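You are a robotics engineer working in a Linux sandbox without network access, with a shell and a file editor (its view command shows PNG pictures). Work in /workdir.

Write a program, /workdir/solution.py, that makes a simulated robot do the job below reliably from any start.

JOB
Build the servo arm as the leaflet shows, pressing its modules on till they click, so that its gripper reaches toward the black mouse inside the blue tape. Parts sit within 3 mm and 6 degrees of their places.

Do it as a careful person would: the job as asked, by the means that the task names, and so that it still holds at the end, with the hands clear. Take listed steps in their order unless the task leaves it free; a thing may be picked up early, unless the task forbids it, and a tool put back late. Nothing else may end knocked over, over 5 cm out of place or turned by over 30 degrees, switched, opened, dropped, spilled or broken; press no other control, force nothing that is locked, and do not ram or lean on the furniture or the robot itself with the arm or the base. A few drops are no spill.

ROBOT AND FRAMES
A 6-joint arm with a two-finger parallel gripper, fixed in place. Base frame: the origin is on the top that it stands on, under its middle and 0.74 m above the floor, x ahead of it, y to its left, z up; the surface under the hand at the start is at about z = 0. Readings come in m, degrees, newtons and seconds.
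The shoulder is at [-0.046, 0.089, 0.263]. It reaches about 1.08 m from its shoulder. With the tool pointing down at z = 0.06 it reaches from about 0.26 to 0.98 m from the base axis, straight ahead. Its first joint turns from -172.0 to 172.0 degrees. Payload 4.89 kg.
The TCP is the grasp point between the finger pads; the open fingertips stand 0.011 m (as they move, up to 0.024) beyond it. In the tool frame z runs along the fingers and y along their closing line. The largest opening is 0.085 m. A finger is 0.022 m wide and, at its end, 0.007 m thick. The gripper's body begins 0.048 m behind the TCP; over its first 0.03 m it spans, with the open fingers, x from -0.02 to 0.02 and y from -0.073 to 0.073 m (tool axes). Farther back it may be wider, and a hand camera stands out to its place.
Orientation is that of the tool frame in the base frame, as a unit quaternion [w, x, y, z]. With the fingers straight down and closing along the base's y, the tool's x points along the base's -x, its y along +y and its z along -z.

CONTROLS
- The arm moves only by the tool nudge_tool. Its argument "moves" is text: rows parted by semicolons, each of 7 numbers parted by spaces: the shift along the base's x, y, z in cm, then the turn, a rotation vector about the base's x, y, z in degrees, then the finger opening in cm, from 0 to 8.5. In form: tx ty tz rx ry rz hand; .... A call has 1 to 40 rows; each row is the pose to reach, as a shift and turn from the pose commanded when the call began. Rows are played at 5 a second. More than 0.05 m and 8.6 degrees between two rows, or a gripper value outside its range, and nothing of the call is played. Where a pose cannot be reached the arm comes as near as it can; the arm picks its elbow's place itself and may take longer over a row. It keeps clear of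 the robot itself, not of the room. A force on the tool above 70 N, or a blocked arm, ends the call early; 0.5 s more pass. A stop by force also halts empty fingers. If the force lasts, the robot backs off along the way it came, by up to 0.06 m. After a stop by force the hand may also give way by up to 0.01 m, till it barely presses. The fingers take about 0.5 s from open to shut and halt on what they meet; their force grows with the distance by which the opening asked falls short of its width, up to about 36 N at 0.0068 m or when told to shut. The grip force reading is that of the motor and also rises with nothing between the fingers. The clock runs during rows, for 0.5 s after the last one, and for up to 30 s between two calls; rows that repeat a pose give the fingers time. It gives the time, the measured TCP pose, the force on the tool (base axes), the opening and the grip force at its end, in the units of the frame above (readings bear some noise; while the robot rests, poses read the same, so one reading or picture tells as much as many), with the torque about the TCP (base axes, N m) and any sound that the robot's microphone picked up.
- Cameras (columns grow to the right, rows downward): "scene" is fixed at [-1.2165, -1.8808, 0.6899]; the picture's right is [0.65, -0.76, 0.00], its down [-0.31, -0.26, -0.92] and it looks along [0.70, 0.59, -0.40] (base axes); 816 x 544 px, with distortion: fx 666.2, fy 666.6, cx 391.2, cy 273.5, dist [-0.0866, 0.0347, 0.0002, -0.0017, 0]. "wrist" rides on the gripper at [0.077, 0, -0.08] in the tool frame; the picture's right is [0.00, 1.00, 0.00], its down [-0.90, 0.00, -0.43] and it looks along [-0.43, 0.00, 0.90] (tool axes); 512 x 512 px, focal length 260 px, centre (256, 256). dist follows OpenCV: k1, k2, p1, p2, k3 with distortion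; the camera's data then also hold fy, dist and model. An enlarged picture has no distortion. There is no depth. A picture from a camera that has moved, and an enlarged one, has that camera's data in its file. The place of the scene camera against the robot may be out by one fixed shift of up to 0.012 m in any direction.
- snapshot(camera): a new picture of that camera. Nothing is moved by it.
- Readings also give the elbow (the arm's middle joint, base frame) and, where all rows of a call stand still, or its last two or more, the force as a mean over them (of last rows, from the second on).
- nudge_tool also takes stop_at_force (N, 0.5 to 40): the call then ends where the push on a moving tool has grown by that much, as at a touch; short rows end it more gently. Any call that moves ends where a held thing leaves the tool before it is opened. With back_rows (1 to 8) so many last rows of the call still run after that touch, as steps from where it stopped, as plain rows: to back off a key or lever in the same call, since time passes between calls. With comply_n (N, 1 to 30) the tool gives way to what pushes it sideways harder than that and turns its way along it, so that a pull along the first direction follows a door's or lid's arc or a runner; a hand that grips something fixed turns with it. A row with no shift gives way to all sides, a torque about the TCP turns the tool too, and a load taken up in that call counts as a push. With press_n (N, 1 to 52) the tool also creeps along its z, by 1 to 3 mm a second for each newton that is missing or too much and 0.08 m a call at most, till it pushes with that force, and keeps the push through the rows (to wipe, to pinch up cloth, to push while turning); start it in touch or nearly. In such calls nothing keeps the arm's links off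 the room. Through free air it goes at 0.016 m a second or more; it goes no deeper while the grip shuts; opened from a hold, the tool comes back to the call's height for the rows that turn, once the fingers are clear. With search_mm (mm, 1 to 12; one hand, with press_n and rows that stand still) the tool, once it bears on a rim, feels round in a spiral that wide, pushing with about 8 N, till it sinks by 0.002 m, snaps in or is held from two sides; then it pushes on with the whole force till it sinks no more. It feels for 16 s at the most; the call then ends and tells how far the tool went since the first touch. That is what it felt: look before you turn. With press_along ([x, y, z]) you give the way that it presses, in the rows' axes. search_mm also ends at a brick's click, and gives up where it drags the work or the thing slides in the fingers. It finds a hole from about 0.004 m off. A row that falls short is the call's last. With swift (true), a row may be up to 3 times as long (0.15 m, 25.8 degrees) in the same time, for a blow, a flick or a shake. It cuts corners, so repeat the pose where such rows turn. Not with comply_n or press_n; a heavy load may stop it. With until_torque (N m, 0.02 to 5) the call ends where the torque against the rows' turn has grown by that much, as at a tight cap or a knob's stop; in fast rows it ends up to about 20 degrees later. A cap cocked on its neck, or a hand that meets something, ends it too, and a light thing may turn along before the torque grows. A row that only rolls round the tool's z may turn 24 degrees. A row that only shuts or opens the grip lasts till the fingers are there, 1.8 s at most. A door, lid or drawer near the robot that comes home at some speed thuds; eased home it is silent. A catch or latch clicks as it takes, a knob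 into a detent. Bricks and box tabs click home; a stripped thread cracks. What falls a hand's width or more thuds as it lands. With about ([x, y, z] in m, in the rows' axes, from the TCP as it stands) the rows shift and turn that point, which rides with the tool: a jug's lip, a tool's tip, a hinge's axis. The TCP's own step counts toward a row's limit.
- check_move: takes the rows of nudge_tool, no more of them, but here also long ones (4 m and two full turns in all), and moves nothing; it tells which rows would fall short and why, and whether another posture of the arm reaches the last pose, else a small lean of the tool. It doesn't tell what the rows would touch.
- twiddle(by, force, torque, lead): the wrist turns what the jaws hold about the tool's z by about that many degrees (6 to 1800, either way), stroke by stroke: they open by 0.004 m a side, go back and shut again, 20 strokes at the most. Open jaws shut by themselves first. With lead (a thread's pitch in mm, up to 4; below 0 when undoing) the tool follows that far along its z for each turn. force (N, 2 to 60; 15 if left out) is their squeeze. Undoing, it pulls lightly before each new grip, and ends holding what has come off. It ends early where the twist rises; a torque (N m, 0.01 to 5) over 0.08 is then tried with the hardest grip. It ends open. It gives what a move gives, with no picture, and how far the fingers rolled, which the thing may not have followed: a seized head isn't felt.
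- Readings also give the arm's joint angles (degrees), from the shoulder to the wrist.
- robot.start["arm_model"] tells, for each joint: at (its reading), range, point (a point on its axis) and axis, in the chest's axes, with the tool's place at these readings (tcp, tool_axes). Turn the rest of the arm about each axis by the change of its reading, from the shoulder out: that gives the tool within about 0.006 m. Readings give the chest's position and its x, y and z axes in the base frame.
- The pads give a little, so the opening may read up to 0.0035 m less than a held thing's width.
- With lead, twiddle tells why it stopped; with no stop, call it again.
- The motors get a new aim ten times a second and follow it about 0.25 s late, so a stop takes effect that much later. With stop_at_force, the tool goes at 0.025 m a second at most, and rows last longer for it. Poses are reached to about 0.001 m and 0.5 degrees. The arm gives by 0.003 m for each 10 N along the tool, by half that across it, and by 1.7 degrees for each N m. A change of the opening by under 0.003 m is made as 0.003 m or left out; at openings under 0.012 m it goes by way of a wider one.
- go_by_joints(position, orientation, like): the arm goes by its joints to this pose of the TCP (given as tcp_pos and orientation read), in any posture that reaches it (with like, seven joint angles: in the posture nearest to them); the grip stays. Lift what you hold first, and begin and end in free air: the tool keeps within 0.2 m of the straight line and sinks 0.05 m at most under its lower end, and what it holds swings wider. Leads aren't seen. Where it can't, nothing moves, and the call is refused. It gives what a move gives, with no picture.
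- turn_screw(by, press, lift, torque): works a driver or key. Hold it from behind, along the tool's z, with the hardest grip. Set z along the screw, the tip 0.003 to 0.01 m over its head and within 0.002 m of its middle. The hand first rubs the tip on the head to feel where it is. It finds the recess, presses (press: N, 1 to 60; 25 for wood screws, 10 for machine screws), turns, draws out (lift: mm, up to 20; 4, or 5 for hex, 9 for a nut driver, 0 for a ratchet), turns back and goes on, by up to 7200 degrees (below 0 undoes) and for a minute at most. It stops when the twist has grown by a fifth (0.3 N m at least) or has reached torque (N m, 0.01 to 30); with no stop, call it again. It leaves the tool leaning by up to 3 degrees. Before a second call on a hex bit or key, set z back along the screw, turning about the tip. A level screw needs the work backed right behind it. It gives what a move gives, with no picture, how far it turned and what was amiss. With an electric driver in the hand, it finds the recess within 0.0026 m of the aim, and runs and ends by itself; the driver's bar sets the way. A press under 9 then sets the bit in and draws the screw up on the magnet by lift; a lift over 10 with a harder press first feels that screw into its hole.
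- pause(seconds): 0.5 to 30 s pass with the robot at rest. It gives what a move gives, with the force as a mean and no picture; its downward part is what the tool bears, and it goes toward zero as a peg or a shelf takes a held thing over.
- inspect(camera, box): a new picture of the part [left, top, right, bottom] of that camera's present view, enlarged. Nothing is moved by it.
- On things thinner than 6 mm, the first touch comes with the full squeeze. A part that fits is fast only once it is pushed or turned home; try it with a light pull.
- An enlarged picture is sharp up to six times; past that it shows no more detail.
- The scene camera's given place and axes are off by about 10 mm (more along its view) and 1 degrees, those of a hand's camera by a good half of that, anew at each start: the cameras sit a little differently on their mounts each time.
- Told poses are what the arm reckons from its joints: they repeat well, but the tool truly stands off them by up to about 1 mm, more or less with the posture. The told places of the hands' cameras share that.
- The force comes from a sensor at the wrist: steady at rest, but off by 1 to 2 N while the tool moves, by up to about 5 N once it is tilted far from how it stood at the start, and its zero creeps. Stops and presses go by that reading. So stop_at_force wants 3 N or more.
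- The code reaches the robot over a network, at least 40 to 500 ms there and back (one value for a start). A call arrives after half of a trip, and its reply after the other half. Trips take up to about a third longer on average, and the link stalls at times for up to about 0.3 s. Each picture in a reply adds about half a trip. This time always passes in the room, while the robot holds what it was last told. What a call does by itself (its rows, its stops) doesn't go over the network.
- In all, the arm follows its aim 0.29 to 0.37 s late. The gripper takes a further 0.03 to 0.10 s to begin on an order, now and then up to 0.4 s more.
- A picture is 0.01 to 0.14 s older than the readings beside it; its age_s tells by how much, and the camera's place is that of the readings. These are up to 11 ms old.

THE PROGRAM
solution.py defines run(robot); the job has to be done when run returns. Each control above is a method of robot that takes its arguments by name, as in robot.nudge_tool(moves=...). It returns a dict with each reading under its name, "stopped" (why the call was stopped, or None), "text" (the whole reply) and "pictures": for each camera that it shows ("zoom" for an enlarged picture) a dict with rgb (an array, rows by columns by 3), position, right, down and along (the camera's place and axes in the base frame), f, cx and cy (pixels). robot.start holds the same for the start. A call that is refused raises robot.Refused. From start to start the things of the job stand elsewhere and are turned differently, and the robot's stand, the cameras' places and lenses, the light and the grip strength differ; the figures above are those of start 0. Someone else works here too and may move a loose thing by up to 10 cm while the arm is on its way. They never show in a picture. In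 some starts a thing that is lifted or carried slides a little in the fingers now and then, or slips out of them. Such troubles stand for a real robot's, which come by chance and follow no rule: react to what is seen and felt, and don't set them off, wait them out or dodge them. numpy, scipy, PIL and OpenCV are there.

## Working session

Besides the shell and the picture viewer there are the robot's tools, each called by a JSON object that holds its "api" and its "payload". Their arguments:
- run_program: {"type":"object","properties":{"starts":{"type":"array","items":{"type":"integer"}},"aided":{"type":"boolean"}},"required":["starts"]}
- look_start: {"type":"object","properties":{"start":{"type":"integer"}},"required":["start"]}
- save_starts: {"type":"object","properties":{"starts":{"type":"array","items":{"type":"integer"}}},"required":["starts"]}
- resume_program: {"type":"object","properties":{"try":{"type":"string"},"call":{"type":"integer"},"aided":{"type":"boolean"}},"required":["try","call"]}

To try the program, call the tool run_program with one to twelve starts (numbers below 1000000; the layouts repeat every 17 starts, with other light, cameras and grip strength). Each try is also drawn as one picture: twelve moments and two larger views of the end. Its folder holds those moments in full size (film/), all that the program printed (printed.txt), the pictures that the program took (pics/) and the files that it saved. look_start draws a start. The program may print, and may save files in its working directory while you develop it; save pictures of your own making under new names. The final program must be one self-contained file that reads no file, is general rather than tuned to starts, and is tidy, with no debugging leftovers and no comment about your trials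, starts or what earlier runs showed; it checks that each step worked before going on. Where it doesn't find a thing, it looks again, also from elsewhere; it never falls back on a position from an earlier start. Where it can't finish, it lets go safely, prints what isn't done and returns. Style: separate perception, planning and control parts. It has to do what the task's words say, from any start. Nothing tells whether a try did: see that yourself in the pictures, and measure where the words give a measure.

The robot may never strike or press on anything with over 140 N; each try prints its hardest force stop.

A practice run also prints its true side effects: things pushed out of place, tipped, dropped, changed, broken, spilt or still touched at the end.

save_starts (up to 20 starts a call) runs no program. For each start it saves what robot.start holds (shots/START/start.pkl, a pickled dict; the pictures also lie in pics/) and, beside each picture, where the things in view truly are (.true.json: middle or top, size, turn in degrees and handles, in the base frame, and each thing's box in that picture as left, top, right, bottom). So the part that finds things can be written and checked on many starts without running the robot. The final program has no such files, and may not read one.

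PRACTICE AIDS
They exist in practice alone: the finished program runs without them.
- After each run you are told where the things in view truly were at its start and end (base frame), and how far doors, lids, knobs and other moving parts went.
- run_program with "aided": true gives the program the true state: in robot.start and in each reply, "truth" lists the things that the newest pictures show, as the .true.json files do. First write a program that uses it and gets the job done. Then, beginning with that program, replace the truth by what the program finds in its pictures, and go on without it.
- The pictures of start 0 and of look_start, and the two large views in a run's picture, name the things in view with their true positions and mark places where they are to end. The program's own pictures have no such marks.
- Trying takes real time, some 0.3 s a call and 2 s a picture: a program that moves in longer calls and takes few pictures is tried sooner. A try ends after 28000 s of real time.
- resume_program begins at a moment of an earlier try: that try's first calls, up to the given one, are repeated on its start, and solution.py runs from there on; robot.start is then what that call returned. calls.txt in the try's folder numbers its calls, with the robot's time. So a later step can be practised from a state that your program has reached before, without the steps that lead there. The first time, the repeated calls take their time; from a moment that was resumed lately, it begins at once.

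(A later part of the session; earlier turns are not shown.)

{"api": "run_program", "payload": {"starts": [9004,9005,9006,9007,9008,9009,9010,9011,9012,9013,9014,9015], "aided": false}}

```text
start 9004: the program ran to its end; ended at 840 s after 522 calls; force stops 0; side effects: none; picture: runs/072_start9004/film.png
truly, at the start (base frame, m): arm battery middle [0.472, -0.138, 0.013], turned 134.0 degrees; black mouse middle [0.692, -0.19, 0.016], turned 128.0 degrees; servo controller middle [0.4, -0.367, 0.012], turned -164.0 degrees; red stop button middle [0.498, -0.021, 0.013], turned -105.0 degrees; base servo middle [0.584, -0.628, 0.024], turned 116.0 degrees; turntable middle [0.92, -0.562, 0.012], turned 50.0 degrees; shoulder servo middle [0.863, -0.668, 0.024], turned -36.0 degrees; upper arm link middle [0.529, -0.426, 0.039], turned 23.0 degrees; blue elbow servo middle [1.027, -0.373, 0.024], turned 12.0 degrees; forearm tube middle [0.798, -0.308, 0.013], turned -47.0 degrees; counterweight middle [0.72, -0.567, 0.008], turned -59.0 degrees; wrist servo middle [0.546, -0.078, 0.033], turned 85.0 degrees; small gripper middle [0.339, -0.086, 0.06], turned -60.0 degrees; white camera middle [0.505, -0.201, 0.013], turned 151.0 degrees; wooden gripper stand middle [0.403, -0.17, 0.047], turned -45.0 degrees; green terminal block middle [0.39, 0.041, 0.011], turned -45.0 degrees
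truly, at the end (base frame, m): arm battery middle [0.617, -0.373, 0.029], turned -46.0 degrees; black mouse middle [0.619, -0.258, 0.03], turned -45.0 degrees; servo controller middle [0.675, -0.432, 0.029], turned -45.0 degrees; red stop button middle [0.56, -0.317, 0.03], turned -137.0 degrees; base servo middle [0.725, -0.364, 0.04], turned -45.0 degrees; turntable middle [0.732, -0.371, 0.066], turned 135.0 degrees; shoulder servo middle [0.737, -0.377, 0.091], turned -45.0 degrees; upper arm link middle [0.732, -0.371, 0.144], turned -45.0 degrees; blue elbow servo middle [0.737, -0.376, 0.197], turned -45.0 degrees; forearm tube middle [0.704, -0.343, 0.223], turned -45.0 degrees; counterweight middle [0.752, -0.392, 0.234], turned -45.0 degrees; wrist servo middle [0.636, -0.276, 0.215], turned -45.0 degrees; small gripper middle [0.619, -0.258, 0.162], turned -45.0 degrees; white camera middle [0.636, -0.275, 0.251], turned -45.0 degrees; arm base board middle [0.654, -0.343, 0.019], turned -45.0 degrees; arm leaflet middle [0.872, -0.145, 0.133], turned -42.0 degrees
The servo arm is built.

start 9005: the program did not end by itself; ended at 111 s after 82 calls; force stops 0; side effects: none; picture: runs/072_start9005/film.png
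truly, at the start (base frame, m): arm battery middle [0.446, 0.255, 0.013], turned 81.0 degrees; black mouse middle [0.518, 0.419, 0.016], turned -1.0 degrees; servo controller middle [0.31, 0.312, 0.012], turned 42.0 degrees; red stop button middle [0.411, 0.552, 0.013], turned -1.0 degrees; base servo middle [0.604, 0.11, 0.024], turned -33.0 degrees; turntable middle [0.951, 0.163, 0.012], turned 40.0 degrees; shoulder servo middle [0.939, 0.273, 0.024], turned -79.0 degrees; upper arm link middle [0.845, 0.251, 0.039], turned 41.0 degrees; blue elbow servo middle [0.94, 0.389, 0.024], turned -40.0 degrees; forearm tube middle [0.775, 0.417, 0.013], turned -7.0 degrees; counterweight middle [0.88, 0.324, 0.008], turned 70.0 degrees; wrist servo middle [0.38, 0.139, 0.033], turned 33.0 degrees; small gripper middle [0.318, 0.421, 0.06], turned 114.0 degrees; white camera middle [0.383, 0.421, 0.013], turned -161.0 degrees; board leaflet middle [0.005, 0.579, 0.133], turned 0.0 degrees; green terminal block middle [0.143, 0.38, 0.011], turned 0.0 degrees
truly, at the end (base frame, m): arm battery middle [0.446, 0.255, 0.013], turned 81.0 degrees; black mouse middle [0.518, 0.419, 0.016], turned -1.0 degrees; servo controller middle [0.31, 0.312, 0.012], turned 42.0 degrees; base servo middle [0.604, 0.11, 0.024], turned -33.0 degrees; turntable middle [0.951, 0.163, 0.012], turned 40.0 degrees; shoulder servo middle [0.939, 0.273, 0.024], turned -79.0 degrees; upper arm link middle [0.845, 0.251, 0.039], turned 41.0 degrees; blue elbow servo middle [0.94, 0.389, 0.024], turned -40.0 degrees; forearm tube middle [0.775, 0.417, 0.013], turned -7.0 degrees; counterweight middle [0.88, 0.324, 0.008], turned 70.0 degrees; wrist servo middle [0.38, 0.139, 0.033], turned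 33.0 degrees

start 9006: the program ran to its end; ended at 850 s after 433 calls; force stops 0; side effects: none; picture: runs/072_start9006/film.png
truly, at the start (base frame, m): arm battery middle [0.198, 0.3, 0.013], turned -48.0 degrees; black mouse middle [0.523, 0.409, 0.016], turned 18.0 degrees; servo controller middle [0.173, 0.165, 0.012], turned 70.0 degrees; red stop button middle [0.192, 0.468, 0.013], turned -104.0 degrees; base servo middle [0.771, 0.412, 0.024], turned 123.0 degrees; turntable middle [0.779, 0.172, 0.012], turned -49.0 degrees; shoulder servo middle [0.864, 0.082, 0.024], turned 27.0 degrees; upper arm link middle [0.924, 0.25, 0.039], turned 18.0 degrees; blue elbow servo middle [0.786, 0.329, 0.024], turned 8.0 degrees; forearm tube middle [0.869, 0.466, 0.013], turned -91.0 degrees; counterweight middle [0.87, 0.3, 0.008], turned -4.0 degrees; wrist servo middle [0.341, 0.329, 0.033], turned 157.0 degrees; small gripper middle [0.471, 0.14, 0.06], turned -79.0 degrees; white camera middle [0.265, 0.352, 0.013], turned -137.0 degrees; arm base board middle [0.555, 0.27, 0.019], turned 0.0 degrees; wooden gripper stand middle [0.255, 0.215, 0.047], turned 0.0 degrees
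truly, at the end (base frame, m): arm battery middle [0.551, 0.222, 0.029], turned 0.0 degrees; black mouse middle [0.47, 0.305, 0.03], turned 0.0 degrees; servo controller middle [0.633, 0.222, 0.029], turned 0.0 degrees; red stop button middle [0.47, 0.222, 0.03], turned -179.0 degrees; base servo middle [0.62, 0.305, 0.04], turned 0.0 degrees; turntable middle [0.63, 0.305, 0.066], turned 0.0 degrees; shoulder servo middle [0.638, 0.305, 0.091], turned 0.0 degrees; upper arm link middle [0.63, 0.305, 0.144], turned 0.0 degrees; blue elbow servo middle [0.637, 0.305, 0.197], turned 0.0 degrees; forearm tube middle [0.591, 0.305, 0.223], turned 0.0 degrees; counterweight middle [0.66, 0.305, 0.234], turned 0.0 degrees; wrist servo middle [0.495, 0.304, 0.215], turned 0.0 degrees; small gripper middle [0.47, 0.305, 0.162], turned 0.0 degrees; white camera middle [0.494, 0.305, 0.251], turned 0.0 degrees
The servo arm is built.

start 9007: the program ran to its end; ended at 993 s after 578 calls; force stops 0; side effects: none; picture: runs/072_start9007/film.png
truly, at the start (base frame, m): arm battery middle [0.386, 0.363, 0.013], turned 78.0 degrees; black mouse middle [0.371, 0.131, 0.016], turned 11.0 degrees; servo controller middle [0.297, 0.33, 0.012], turned 59.0 degrees; red stop button middle [0.443, 0.417, 0.013], turned -17.0 degrees; base servo middle [0.913, 0.376, 0.024], turned 66.0 degrees; turntable middle [0.77, 0.003, 0.012], turned 125.0 degrees; shoulder servo middle [0.939, 0.3, 0.024], turned -138.0 degrees; upper arm link middle [0.713, 0.135, 0.039], turned -50.0 degrees; blue elbow servo middle [1.012, 0.141, 0.024], turned 149.0 degrees; forearm tube middle [0.641, 0.43, 0.013], turned -5.0 degrees; counterweight middle [0.851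, 0.446, 0.008], turned -79.0 degrees; wrist servo middle [0.479, 0.113, 0.033], turned -20.0 degrees; small gripper middle [0.308, 0.455, 0.06], turned 30.0 degrees; white camera middle [0.366, 0.263, 0.013], turned 180.0 degrees; wooden gripper stand middle [0.305, 0.215, 0.047], turned 0.0 degrees; arm base board middle [0.605, 0.27, 0.019], turned 0.0 degrees
truly, at the end (base frame, m): arm battery middle [0.6, 0.222, 0.029], turned 0.0 degrees; black mouse middle [0.52, 0.305, 0.03], turned 0.0 degrees; servo controller middle [0.683, 0.222, 0.029], turned 0.0 degrees; red stop button middle [0.52, 0.221, 0.03], turned -92.0 degrees; turntable middle [0.68, 0.305, 0.066], turned 180.0 degrees; shoulder servo middle [0.687, 0.305, 0.091], turned 0.0 degrees; upper arm link middle [0.68, 0.305, 0.144], turned 0.0 degrees; blue elbow servo middle [0.687, 0.305, 0.197], turned 0.0 degrees; forearm tube middle [0.64, 0.305, 0.223], turned 0.0 degrees; counterweight middle [0.709, 0.305, 0.234], turned 0.0 degrees; wrist servo middle [0.544, 0.304, 0.215], turned 0.0 degrees; small gripper middle [0.52, 0.304, 0.162], turned 0.0 degrees; white camera middle [0.544, 0.305, 0.251], turned 0.0 degrees; arm leaflet middle [0.605, 0.579, 0.133], turned 0.0 degrees; arm base board middle [0.605, 0.27, 0.019], turned 0.0 degrees
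Trying again: the stop button has tilted in the fingers.
The servo arm is built.

start 9008: the program ran to its end; ended at 819 s after 466 calls; force stops 0; side effects: none; picture: runs/072_start9008/film.png
truly, at the start (base frame, m): arm battery middle [0.225, 0.433, 0.013], turned -52.0 degrees; black mouse middle [0.469, 0.091, 0.016], turned -177.0 degrees; servo controller middle [0.332, 0.15, 0.012], turned 82.0 degrees; red stop button middle [0.382, 0.428, 0.013], turned -42.0 degrees; base servo middle [0.581, 0.133, 0.024], turned 56.0 degrees; turntable middle [0.977, 0.249, 0.012], turned 168.0 degrees; shoulder servo middle [0.754, 0.035, 0.024], turned -77.0 degrees; upper arm link middle [0.765, 0.519, 0.039], turned -67.0 degrees; blue elbow servo middle [0.873, 0.361, 0.024], turned -19.0 degrees; forearm tube middle [0.661, 0.393, 0.013], turned -3.0 degrees; counterweight middle [0.83, 0.21, 0.008], turned 120.0 degrees; wrist servo middle [0.338, 0.319, 0.033], turned -13.0 degrees; small gripper middle [0.168, 0.356, 0.06], turned 52.0 degrees; white camera middle [0.257, 0.373, 0.013], turned 8.0 degrees; arm base board middle [0.555, 0.27, 0.019], turned 0.0 degrees; wooden gripper stand middle [0.255, 0.215, 0.047], turned 0.0 degrees
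truly, at the end (base frame, m): arm battery middle [0.55, 0.222, 0.029], turned 0.0 degrees; black mouse middle [0.47, 0.306, 0.03], turned 0.0 degrees; servo controller middle [0.633, 0.222, 0.029], turned 0.0 degrees; red stop button middle [0.47, 0.222, 0.03], turned -91.0 degrees; base servo middle [0.62, 0.305, 0.04], turned 0.0 degrees; turntable middle [0.63, 0.305, 0.066], turned 180.0 degrees; shoulder servo middle [0.638, 0.305, 0.091], turned 0.0 degrees; upper arm link middle [0.63, 0.305, 0.144], turned 0.0 degrees; blue elbow servo middle [0.637, 0.305, 0.197], turned 0.0 degrees; forearm tube middle [0.591, 0.305, 0.223], turned 0.0 degrees; counterweight middle [0.659, 0.305, 0.234], turned 0.0 degrees; wrist servo middle [0.495, 0.304, 0.215], turned 0.0 degrees; small gripper middle [0.47, 0.305, 0.162], turned 0.0 degrees; white camera middle [0.494, 0.305, 0.251], turned 0.0 degrees; arm base board middle [0.555, 0.27, 0.019], turned 0.0 degrees
The servo arm is built.

start 9009: the program ran to its end; ended at 765 s after 469 calls; force stops 0; side effects: none; picture: runs/072_start9009/film.png
truly, at the start (base frame, m): arm battery middle [0.45, 0.035, 0.013], turned -97.0 degrees; black mouse middle [0.355, 0.271, 0.016], turned -55.0 degrees; servo controller middle [0.23, 0.252, 0.012], turned -69.0 degrees; red stop button middle [0.58, 0.028, 0.013], turned 40.0 degrees; base servo middle [0.654, 0.052, 0.024], turned 127.0 degrees; turntable middle [0.759, 0.051, 0.012], turned 174.0 degrees; shoulder servo middle [0.845, 0.271, 0.024], turned -71.0 degrees; upper arm link middle [0.872, 0.368, 0.039], turned -121.0 degrees; blue elbow servo middle [0.927, 0.217, 0.024], turned 156.0 degrees; forearm tube middle [0.588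, 0.383, 0.013], turned -14.0 degrees; wrist servo middle [0.424, 0.384, 0.033], turned 20.0 degrees; small gripper middle [0.253, 0.366, 0.06], turned -171.0 degrees; white camera middle [0.429, 0.188, 0.013], turned 98.0 degrees; green terminal block middle [0.147, 0.305, 0.011], turned 0.0 degrees; green terminal block middle [0.093, 0.33, 0.011], turned 0.0 degrees; board leaflet middle [-0.045, 0.529, 0.133], turned 0.0 degrees
truly, at the end (base frame, m): arm battery middle [0.6, 0.172, 0.029], turned -1.0 degrees; black mouse middle [0.519, 0.254, 0.03], turned 0.0 degrees; servo controller middle [0.683, 0.172, 0.029], turned 0.0 degrees; red stop button middle [0.52, 0.172, 0.03], turned 90.0 degrees; base servo middle [0.67, 0.255, 0.04], turned 0.0 degrees; turntable middle [0.68, 0.255, 0.066], turned 180.0 degrees; shoulder servo middle [0.687, 0.255, 0.091], turned 0.0 degrees; upper arm link middle [0.679, 0.255, 0.144], turned 180.0 degrees; blue elbow servo middle [0.687, 0.255, 0.197], turned 0.0 degrees; forearm tube middle [0.64, 0.255, 0.223], turned 0.0 degrees; counterweight middle [0.709, 0.255, 0.234], turned 0.0 degrees; wrist servo middle [0.544, 0.255, 0.215], turned 0.0 degrees; small gripper middle [0.519, 0.256, 0.162], turned 180.0 degrees; white camera middle [0.544, 0.256, 0.251], turned 0.0 degrees; arm base board middle [0.605, 0.22, 0.019], turned 0.0 degrees
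The servo arm is built.

start 9010: the program ran to its end; ended at 760 s after 469 calls; force stops 0; side effects: none; picture: runs/072_start9010/film.png
truly, at the start (base frame, m): arm battery middle [0.376, 0.408, 0.013], turned -5.0 degrees; black mouse middle [0.585, 0.326, 0.016], turned -173.0 degrees; servo controller middle [0.394, -0.067, 0.012], turned 57.0 degrees; red stop button middle [0.328, 0.253, 0.013], turned -172.0 degrees; base servo middle [0.847, 0.147, 0.024], turned 128.0 degrees; turntable middle [1.055, 0.096, 0.012], turned -108.0 degrees; shoulder servo middle [0.916, 0.137, 0.024], turned -169.0 degrees; upper arm link middle [0.785, 0.046, 0.039], turned -89.0 degrees; blue elbow servo middle [0.932, -0.028, 0.024], turned 68.0 degrees; forearm tube middle [0.798, 0.327, 0.013], turned 1.0 degrees; counterweight middle [0.867, 0.215, 0.008], turned 36.0 degrees; wrist servo middle [0.597, -0.066, 0.033], turned -27.0 degrees; small gripper middle [0.643, 0.016, 0.06], turned 55.0 degrees; white camera middle [0.382, 0.253, 0.013], turned -61.0 degrees; board leaflet middle [0.005, 0.479, 0.133], turned 0.0 degrees; green terminal block middle [0.197, 0.255, 0.011], turned 0.0 degrees
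truly, at the end (base frame, m): arm battery middle [0.65, 0.122, 0.029], turned 0.0 degrees; black mouse middle [0.571, 0.205, 0.03], turned 0.0 degrees; servo controller middle [0.733, 0.122, 0.029], turned 0.0 degrees; red stop button middle [0.57, 0.122, 0.03], turned 179.0 degrees; base servo middle [0.72, 0.205, 0.04], turned 0.0 degrees; turntable middle [0.73, 0.205, 0.066], turned 180.0 degrees; shoulder servo middle [0.738, 0.205, 0.091], turned 0.0 degrees; upper arm link middle [0.73, 0.205, 0.144], turned 0.0 degrees; blue elbow servo middle [0.737, 0.205, 0.197], turned 0.0 degrees; forearm tube middle [0.691, 0.205, 0.223], turned 0.0 degrees; counterweight middle [0.76, 0.205, 0.234], turned 0.0 degrees; wrist servo middle [0.595, 0.204, 0.215], turned 0.0 degrees; small gripper middle [0.57, 0.205, 0.162], turned 0.0 degrees; white camera middle [0.594, 0.205, 0.251], turned 0.0 degrees; arm base board middle [0.655, 0.17, 0.019], turned 0.0 degrees
Trying again: the fingers met something at the forearm.
The servo arm is built.

start 9011: the program ran to its end; ended at 905 s after 525 calls; force stops 0; side effects: none; picture: runs/072_start9011/film.png
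truly, at the start (base frame, m): arm battery middle [0.355, 0.308, 0.013], turned -16.0 degrees; black mouse middle [0.446, 0.368, 0.016], turned -79.0 degrees; servo controller middle [0.598, -0.013, 0.012], turned -92.0 degrees; red stop button middle [0.301, 0.379, 0.013], turned -103.0 degrees; base servo middle [0.84, 0.347, 0.024], turned -35.0 degrees; turntable middle [0.678, 0.063, 0.012], turned -68.0 degrees; shoulder servo middle [0.835, 0.282, 0.024], turned -173.0 degrees; upper arm link middle [0.856, 0.214, 0.039], turned -116.0 degrees; blue elbow servo middle [1.001, 0.217, 0.024], turned 151.0 degrees; forearm tube middle [0.63, 0.391, 0.013], turned 10.0 degrees; counterweight middle [0.789, 0.147, 0.008], turned -133.0 degrees; wrist servo middle [0.269, 0.275, 0.033], turned -128.0 degrees; small gripper middle [0.414, 0.118, 0.06], turned -131.0 degrees; white camera middle [0.377, 0.393, 0.013], turned -168.0 degrees; green terminal block middle [0.147, 0.305, 0.011], turned 0.0 degrees; green terminal block middle [0.093, 0.33, 0.011], turned 0.0 degrees
truly, at the end (base frame, m): arm battery middle [0.598, 0.174, 0.029], turned 1.0 degrees; black mouse middle [0.516, 0.255, 0.03], turned 1.0 degrees; servo controller middle [0.68, 0.174, 0.029], turned 1.0 degrees; red stop button middle [0.517, 0.172, 0.03], turned -91.0 degrees; base servo middle [0.666, 0.257, 0.04], turned 1.0 degrees; turntable middle [0.676, 0.257, 0.066], turned 0.0 degrees; shoulder servo middle [0.684, 0.257, 0.091], turned 1.0 degrees; upper arm link middle [0.676, 0.257, 0.144], turned -179.0 degrees; blue elbow servo middle [0.683, 0.257, 0.197], turned 0.0 degrees; forearm tube middle [0.636, 0.257, 0.223], turned 1.0 degrees; counterweight middle [0.705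, 0.258, 0.234], turned 0.0 degrees; wrist servo middle [0.541, 0.255, 0.215], turned 1.0 degrees; small gripper middle [0.516, 0.256, 0.162], turned -179.0 degrees; white camera middle [0.54, 0.256, 0.251], turned 1.0 degrees; arm base board middle [0.602, 0.221, 0.019], turned 1.0 degrees
Trying again: the board is not where it was.
The servo arm is built.

start 9012: the program ran to its end; ended at 932 s after 476 calls; force stops 0; side effects: none; picture: runs/072_start9012/film.png
truly, at the start (base frame, m): arm battery middle [0.288, -0.382, 0.013], turned -113.0 degrees; black mouse middle [0.663, -0.21, 0.016], turned -55.0 degrees; servo controller middle [0.374, -0.022, 0.012], turned 142.0 degrees; red stop button middle [0.554, -0.119, 0.013], turned -94.0 degrees; base servo middle [0.942, -0.436, 0.024], turned -115.0 degrees; turntable middle [0.7, -0.742, 0.012], turned 93.0 degrees; shoulder servo middle [0.8, -0.545, 0.024], turned 101.0 degrees; upper arm link middle [0.742, -0.59, 0.039], turned 149.0 degrees; blue elbow servo middle [0.696, -0.526, 0.024], turned 74.0 degrees; forearm tube middle [0.919, -0.573, 0.013], turned 32.0 degrees; counterweight middle [0.527, -0.546, 0.008], turned 154.0 degrees; wrist servo middle [0.459, -0.149, 0.033], turned -79.0 degrees; small gripper middle [0.348, -0.431, 0.06], turned 91.0 degrees; white camera middle [0.494, 0.003, 0.013], turned 40.0 degrees; wooden gripper stand middle [0.332, -0.17, 0.047], turned -45.0 degrees; arm base board middle [0.583, -0.343, 0.019], turned -45.0 degrees
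truly, at the end (base frame, m): arm battery middle [0.546, -0.374, 0.029], turned -45.0 degrees; black mouse middle [0.548, -0.258, 0.03], turned -45.0 degrees; servo controller middle [0.605, -0.432, 0.029], turned -45.0 degrees; red stop button middle [0.49, -0.317, 0.03], turned -137.0 degrees; base servo middle [0.654, -0.364, 0.04], turned -45.0 degrees; turntable middle [0.661, -0.371, 0.066], turned 135.0 degrees; shoulder servo middle [0.667, -0.377, 0.091], turned -45.0 degrees; upper arm link middle [0.661, -0.371, 0.144], turned 135.0 degrees; blue elbow servo middle [0.666, -0.376, 0.197], turned -45.0 degrees; forearm tube middle [0.633, -0.343, 0.223], turned -45.0 degrees; counterweight middle [0.682, -0.392, 0.234], turned -45.0 degrees; wrist servo middle [0.565, -0.276, 0.215], turned -45.0 degrees; small gripper middle [0.548, -0.258, 0.162], turned 135.0 degrees; white camera middle [0.565, -0.275, 0.251], turned -45.0 degrees; arm base board middle [0.584, -0.343, 0.019], turned -45.0 degrees
The servo arm is built.

start 9013: the program ran to its end; ended at 952 s after 518 calls; force stops 0; side effects: none; picture: runs/072_start9013/film.png
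truly, at the start (base frame, m): arm battery middle [0.445, 0.2, 0.013], turned 4.0 degrees; black mouse middle [0.459, 0.431, 0.016], turned 178.0 degrees; servo controller middle [0.302, 0.113, 0.012], turned -155.0 degrees; red stop button middle [0.47, 0.054, 0.013], turned -8.0 degrees; base servo middle [0.921, 0.335, 0.024], turned 83.0 degrees; turntable middle [0.977, 0.183, 0.012], turned 120.0 degrees; shoulder servo middle [0.889, 0.096, 0.024], turned -17.0 degrees; upper arm link middle [0.816, 0.437, 0.039], turned 147.0 degrees; blue elbow servo middle [0.972, 0.465, 0.024], turned -63.0 degrees; forearm tube middle [0.661, 0.419, 0.013], turned -20.0 degrees; counterweight middle [0.853, 0.271, 0.008], turned -64.0 degrees; wrist servo middle [0.415, 0.282, 0.033], turned -165.0 degrees; white camera middle [0.53, 0.131, 0.013], turned -166.0 degrees; wooden gripper stand middle [0.355, 0.215, 0.047], turned 0.0 degrees; arm base board middle [0.655, 0.27, 0.019], turned 0.0 degrees
truly, at the end (base frame, m): arm battery middle [0.65, 0.223, 0.029], turned 0.0 degrees; black mouse middle [0.57, 0.306, 0.03], turned 0.0 degrees; servo controller middle [0.733, 0.222, 0.029], turned 0.0 degrees; red stop button middle [0.57, 0.222, 0.03], turned 2.0 degrees; base servo middle [0.72, 0.305, 0.04], turned 0.0 degrees; turntable middle [0.73, 0.305, 0.066], turned -180.0 degrees; shoulder servo middle [0.738, 0.305, 0.091], turned 0.0 degrees; upper arm link middle [0.73, 0.305, 0.144], turned 180.0 degrees; blue elbow servo middle [0.737, 0.305, 0.197], turned 0.0 degrees; forearm tube middle [0.691, 0.305, 0.223], turned 0.0 degrees; counterweight middle [0.759, 0.305, 0.234], turned 0.0 degrees; wrist servo middle [0.595, 0.304, 0.215], turned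 0.0 degrees; small gripper middle [0.57, 0.305, 0.162], turned 180.0 degrees; white camera middle [0.594, 0.305, 0.251], turned 0.0 degrees; arm base board middle [0.655, 0.27, 0.019], turned 0.0 degrees; arm leaflet middle [0.668, 0.586, 0.133], turned 0.0 degrees
Trying again: the fingers did not close on the shoulder servo.
The servo arm is built.

start 9014: the program ran to its end; ended at 869 s after 509 calls; force stops 0; side effects: none; picture: runs/072_start9014/film.png
truly, at the start (base frame, m): arm battery middle [0.437, -0.127, 0.013], turned -79.0 degrees; black mouse middle [0.526, -0.043, 0.016], turned 47.0 degrees; servo controller middle [0.271, -0.177, 0.012], turned 167.0 degrees; red stop button middle [0.488, -0.362, 0.013], turned 14.0 degrees; base servo middle [0.802, -0.302, 0.024], turned -95.0 degrees; turntable middle [0.73, -0.477, 0.012], turned 19.0 degrees; shoulder servo middle [0.671, -0.536, 0.024], turned 86.0 degrees; upper arm link middle [0.827, -0.528, 0.039], turned -98.0 degrees; blue elbow servo middle [0.941, -0.268, 0.024], turned -115.0 degrees; forearm tube middle [0.976, -0.519, 0.013], turned -152.0 degrees; counterweight middle [0.523, -0.44, 0.008], turned 157.0 degrees; wrist servo middle [0.649, -0.13, 0.033], turned -58.0 degrees; small gripper middle [0.531, 0.12, 0.06], turned 169.0 degrees; white camera middle [0.695, -0.195, 0.013], turned 101.0 degrees; arm leaflet middle [0.786, -0.033, 0.133], turned -45.0 degrees; green terminal block middle [0.32, 0.112, 0.011], turned -45.0 degrees
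truly, at the end (base frame, m): arm battery middle [0.546, -0.302, 0.029], turned -45.0 degrees; black mouse middle [0.548, -0.187, 0.03], turned -46.0 degrees; servo controller middle [0.604, -0.361, 0.029], turned -45.0 degrees; red stop button middle [0.489, -0.246, 0.03], turned -46.0 degrees; base servo middle [0.654, -0.293, 0.04], turned -45.0 degrees; turntable middle [0.661, -0.3, 0.066], turned -45.0 degrees; shoulder servo middle [0.666, -0.306, 0.091], turned -45.0 degrees; upper arm link middle [0.661, -0.3, 0.144], turned -45.0 degrees; blue elbow servo middle [0.666, -0.305, 0.197], turned -45.0 degrees; forearm tube middle [0.633, -0.272, 0.223], turned -45.0 degrees; counterweight middle [0.682, -0.321, 0.234], turned -45.0 degrees; wrist servo middle [0.565, -0.205, 0.215], turned -45.0 degrees; small gripper middle [0.548, -0.187, 0.162], turned 135.0 degrees; white camera middle [0.565, -0.204, 0.251], turned -45.0 degrees; arm base board middle [0.583, -0.272, 0.019], turned -45.0 degrees
The servo arm is built.

start 9015: the program ran to its end; ended at 1238 s after 678 calls; force stops 0; side effects: none; picture: runs/072_start9015/film.png
truly, at the start (base frame, m): arm battery middle [0.351, 0.317, 0.013], turned 138.0 degrees; black mouse middle [0.56, 0.429, 0.016], turned -2.0 degrees; servo controller middle [0.456, 0.371, 0.012], turned -103.0 degrees; base servo middle [0.861, 0.395, 0.024], turned 48.0 degrees; turntable middle [0.685, 0.107, 0.012], turned 67.0 degrees; shoulder servo middle [0.842, 0.162, 0.024], turned 7.0 degrees; upper arm link middle [1.022, 0.118, 0.039], turned -159.0 degrees; blue elbow servo middle [0.939, 0.06, 0.024], turned -101.0 degrees; forearm tube middle [0.733, 0.435, 0.013], turned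 -14.0 degrees; counterweight middle [0.983, 0.32, 0.008], turned 32.0 degrees; wrist servo middle [0.6, 0.109, 0.033], turned -68.0 degrees; small gripper middle [0.262, 0.219, 0.06], turned -134.0 degrees; white camera middle [0.43, 0.269, 0.013], turned -66.0 degrees; wooden gripper stand middle [0.355, 0.215, 0.047], turned 0.0 degrees
truly, at the end (base frame, m): arm battery middle [0.648, 0.222, 0.029], turned 1.0 degrees; black mouse middle [0.566, 0.303, 0.03], turned 1.0 degrees; servo controller middle [0.731, 0.223, 0.029], turned 1.0 degrees; red stop button middle [0.568, 0.22, 0.03], turned -88.0 degrees; base servo middle [0.716, 0.306, 0.04], turned 1.0 degrees; turntable middle [0.726, 0.306, 0.066], turned 1.0 degrees; shoulder servo middle [0.733, 0.306, 0.091], turned 2.0 degrees; upper arm link middle [0.725, 0.306, 0.144], turned -178.0 degrees; blue elbow servo middle [0.733, 0.306, 0.197], turned 1.0 degrees; forearm tube middle [0.686, 0.305, 0.223], turned 1.0 degrees; counterweight middle [0.755, 0.306, 0.234], turned 1.0 degrees; wrist servo middle [0.59, 0.303, 0.215], turned 1.0 degrees; small gripper middle [0.566, 0.303, 0.162], turned -179.0 degrees; white camera middle [0.59, 0.304, 0.251], turned 1.0 degrees; arm base board middle [0.652, 0.269, 0.019], turned 1.0 degrees
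Trying again: the stop button is not home.
Trying again: the part slipped out of the fingers.
Trying again: the board is not where it was.
The servo arm is built.
```

```bash
cd /workdir; ls -la runs/072_start9005 runs/072_start9005/pics | head -40; cat runs/072_start9005/printed.txt; tail -8 runs/072_start9005/calls.txt | cut -c1-300; ls -la --time-style=full-iso runs/072_start900[4-7]/calls.txt; free -m
```

```text
runs/072_start9005:
total 1224
drwxr-xr-x   4 agent agent    4096 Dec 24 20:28 .
drwxr-xr-x 195 agent agent   12288 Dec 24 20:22 ..
-rw-r--r--   1 agent agent    1624 Jan  1  1970 calls.txt
drwxr-xr-x   2 agent agent    4096 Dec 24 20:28 film
-rw-r--r--   1 agent agent 1078767 Jan  1  1970 film.png
drwxr-xr-x   2 agent agent    4096 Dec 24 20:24 pics
-rw-r--r--   1 agent agent       0 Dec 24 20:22 printed.txt
-rw-r--r--   1 agent agent  139890 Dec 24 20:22 solution.py

runs/072_start9005/pics:
total 14612
drwxr-xr-x 2 agent agent   4096 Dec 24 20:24 .
drwxr-xr-x 4 agent agent   4096 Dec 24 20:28 ..
-rw-r--r-- 1 agent agent    279 Jan  1  1970 000_scene.json
-rw-r--r-- 1 agent agent 660799 Jan  1  1970 000_scene.png
-rw-r--r-- 1 agent agent    195 Jan  1  1970 000_wrist.json
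-rw-r--r-- 1 agent agent 373819 Jan  1  1970 000_wrist.png
-rw-r--r-- 1 agent agent    198 Jan  1  1970 005_wrist.json
-rw-r--r-- 1 agent agent 371632 Jan  1  1970 005_wrist.png
-rw-r--r-- 1 agent agent    198 Jan  1  1970 009_zoom.json
-rw-r--r-- 1 agent agent 387664 Jan  1  1970 009_zoom.png
-rw-r--r-- 1 agent agent    198 Jan  1  1970 012_zoom.json
-rw-r--r-- 1 agent agent 387029 Jan  1  1970 012_zoom.png
-rw-r--r-- 1 agent agent    200 Jan  1  1970 016_zoom.json
-rw-r--r-- 1 agent agent 350602 Jan  1  1970 016_zoom.png
-rw-r--r-- 1 agent agent    200 Jan  1  1970 019_zoom.json
-rw-r--r-- 1 agent agent 385758 Jan  1  1970 019_zoom.png
-rw-r--r-- 1 agent agent    200 Jan  1  1970 023_zoom.json
-rw-r--r-- 1 agent agent 368491 Jan  1  1970 023_zoom.png
-rw-r--r-- 1 agent agent    201 Jan  1  1970 026_zoom.json
-rw-r--r-- 1 agent agent 359003 Jan  1  1970 026_zoom.png
-rw-r--r-- 1 agent agent    198 Jan  1  1970 030_wrist.json
-rw-r--r-- 1 agent agent 392720 Jan  1  1970 030_wrist.png
-rw-r--r-- 1 agent agent    198 Jan  1  1970 031_zoom.json
-rw-r--r-- 1 agent agent 367188 Jan  1  1970 031_zoom.png
-rw-r--r-- 1 agent agent    199 Jan  1  1970 036_wrist.json
-rw-r--r-- 1 agent agent 391587 Jan  1  1970 036_wrist.png
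-rw-r--r-- 1 agent agent    200 Jan  1  1970 037_zoom.json
75 100.7 s check_move
76 107.6 s nudge_tool
77 107.7 s snapshot
78 107.9 s inspect
79 108.1 s check_move
80 111.0 s nudge_tool
81 111.2 s snapshot
82 111.3 s inspect
-rw-r--r-- 1 agent agent 11482 1970-01-01 00:00:00.000000000 +0000 runs/072_start9004/calls.txt
-rw-r--r-- 1 agent agent  1624 1970-01-01 00:00:00.000000000 +0000 runs/072_start9005/calls.txt
-rw-r--r-- 1 agent agent  9520 1970-01-01 00:00:00.000000000 +0000 runs/072_start9006/calls.txt
-rw-r--r-- 1 agent agent 12756 1970-01-01 00:00:00.000000000 +0000 runs/072_start9007/calls.txt
               total        used        free      shared  buff/cache   available
Mem:            3984         394        3476          13         363        3589
Swap:              0           0           0
```

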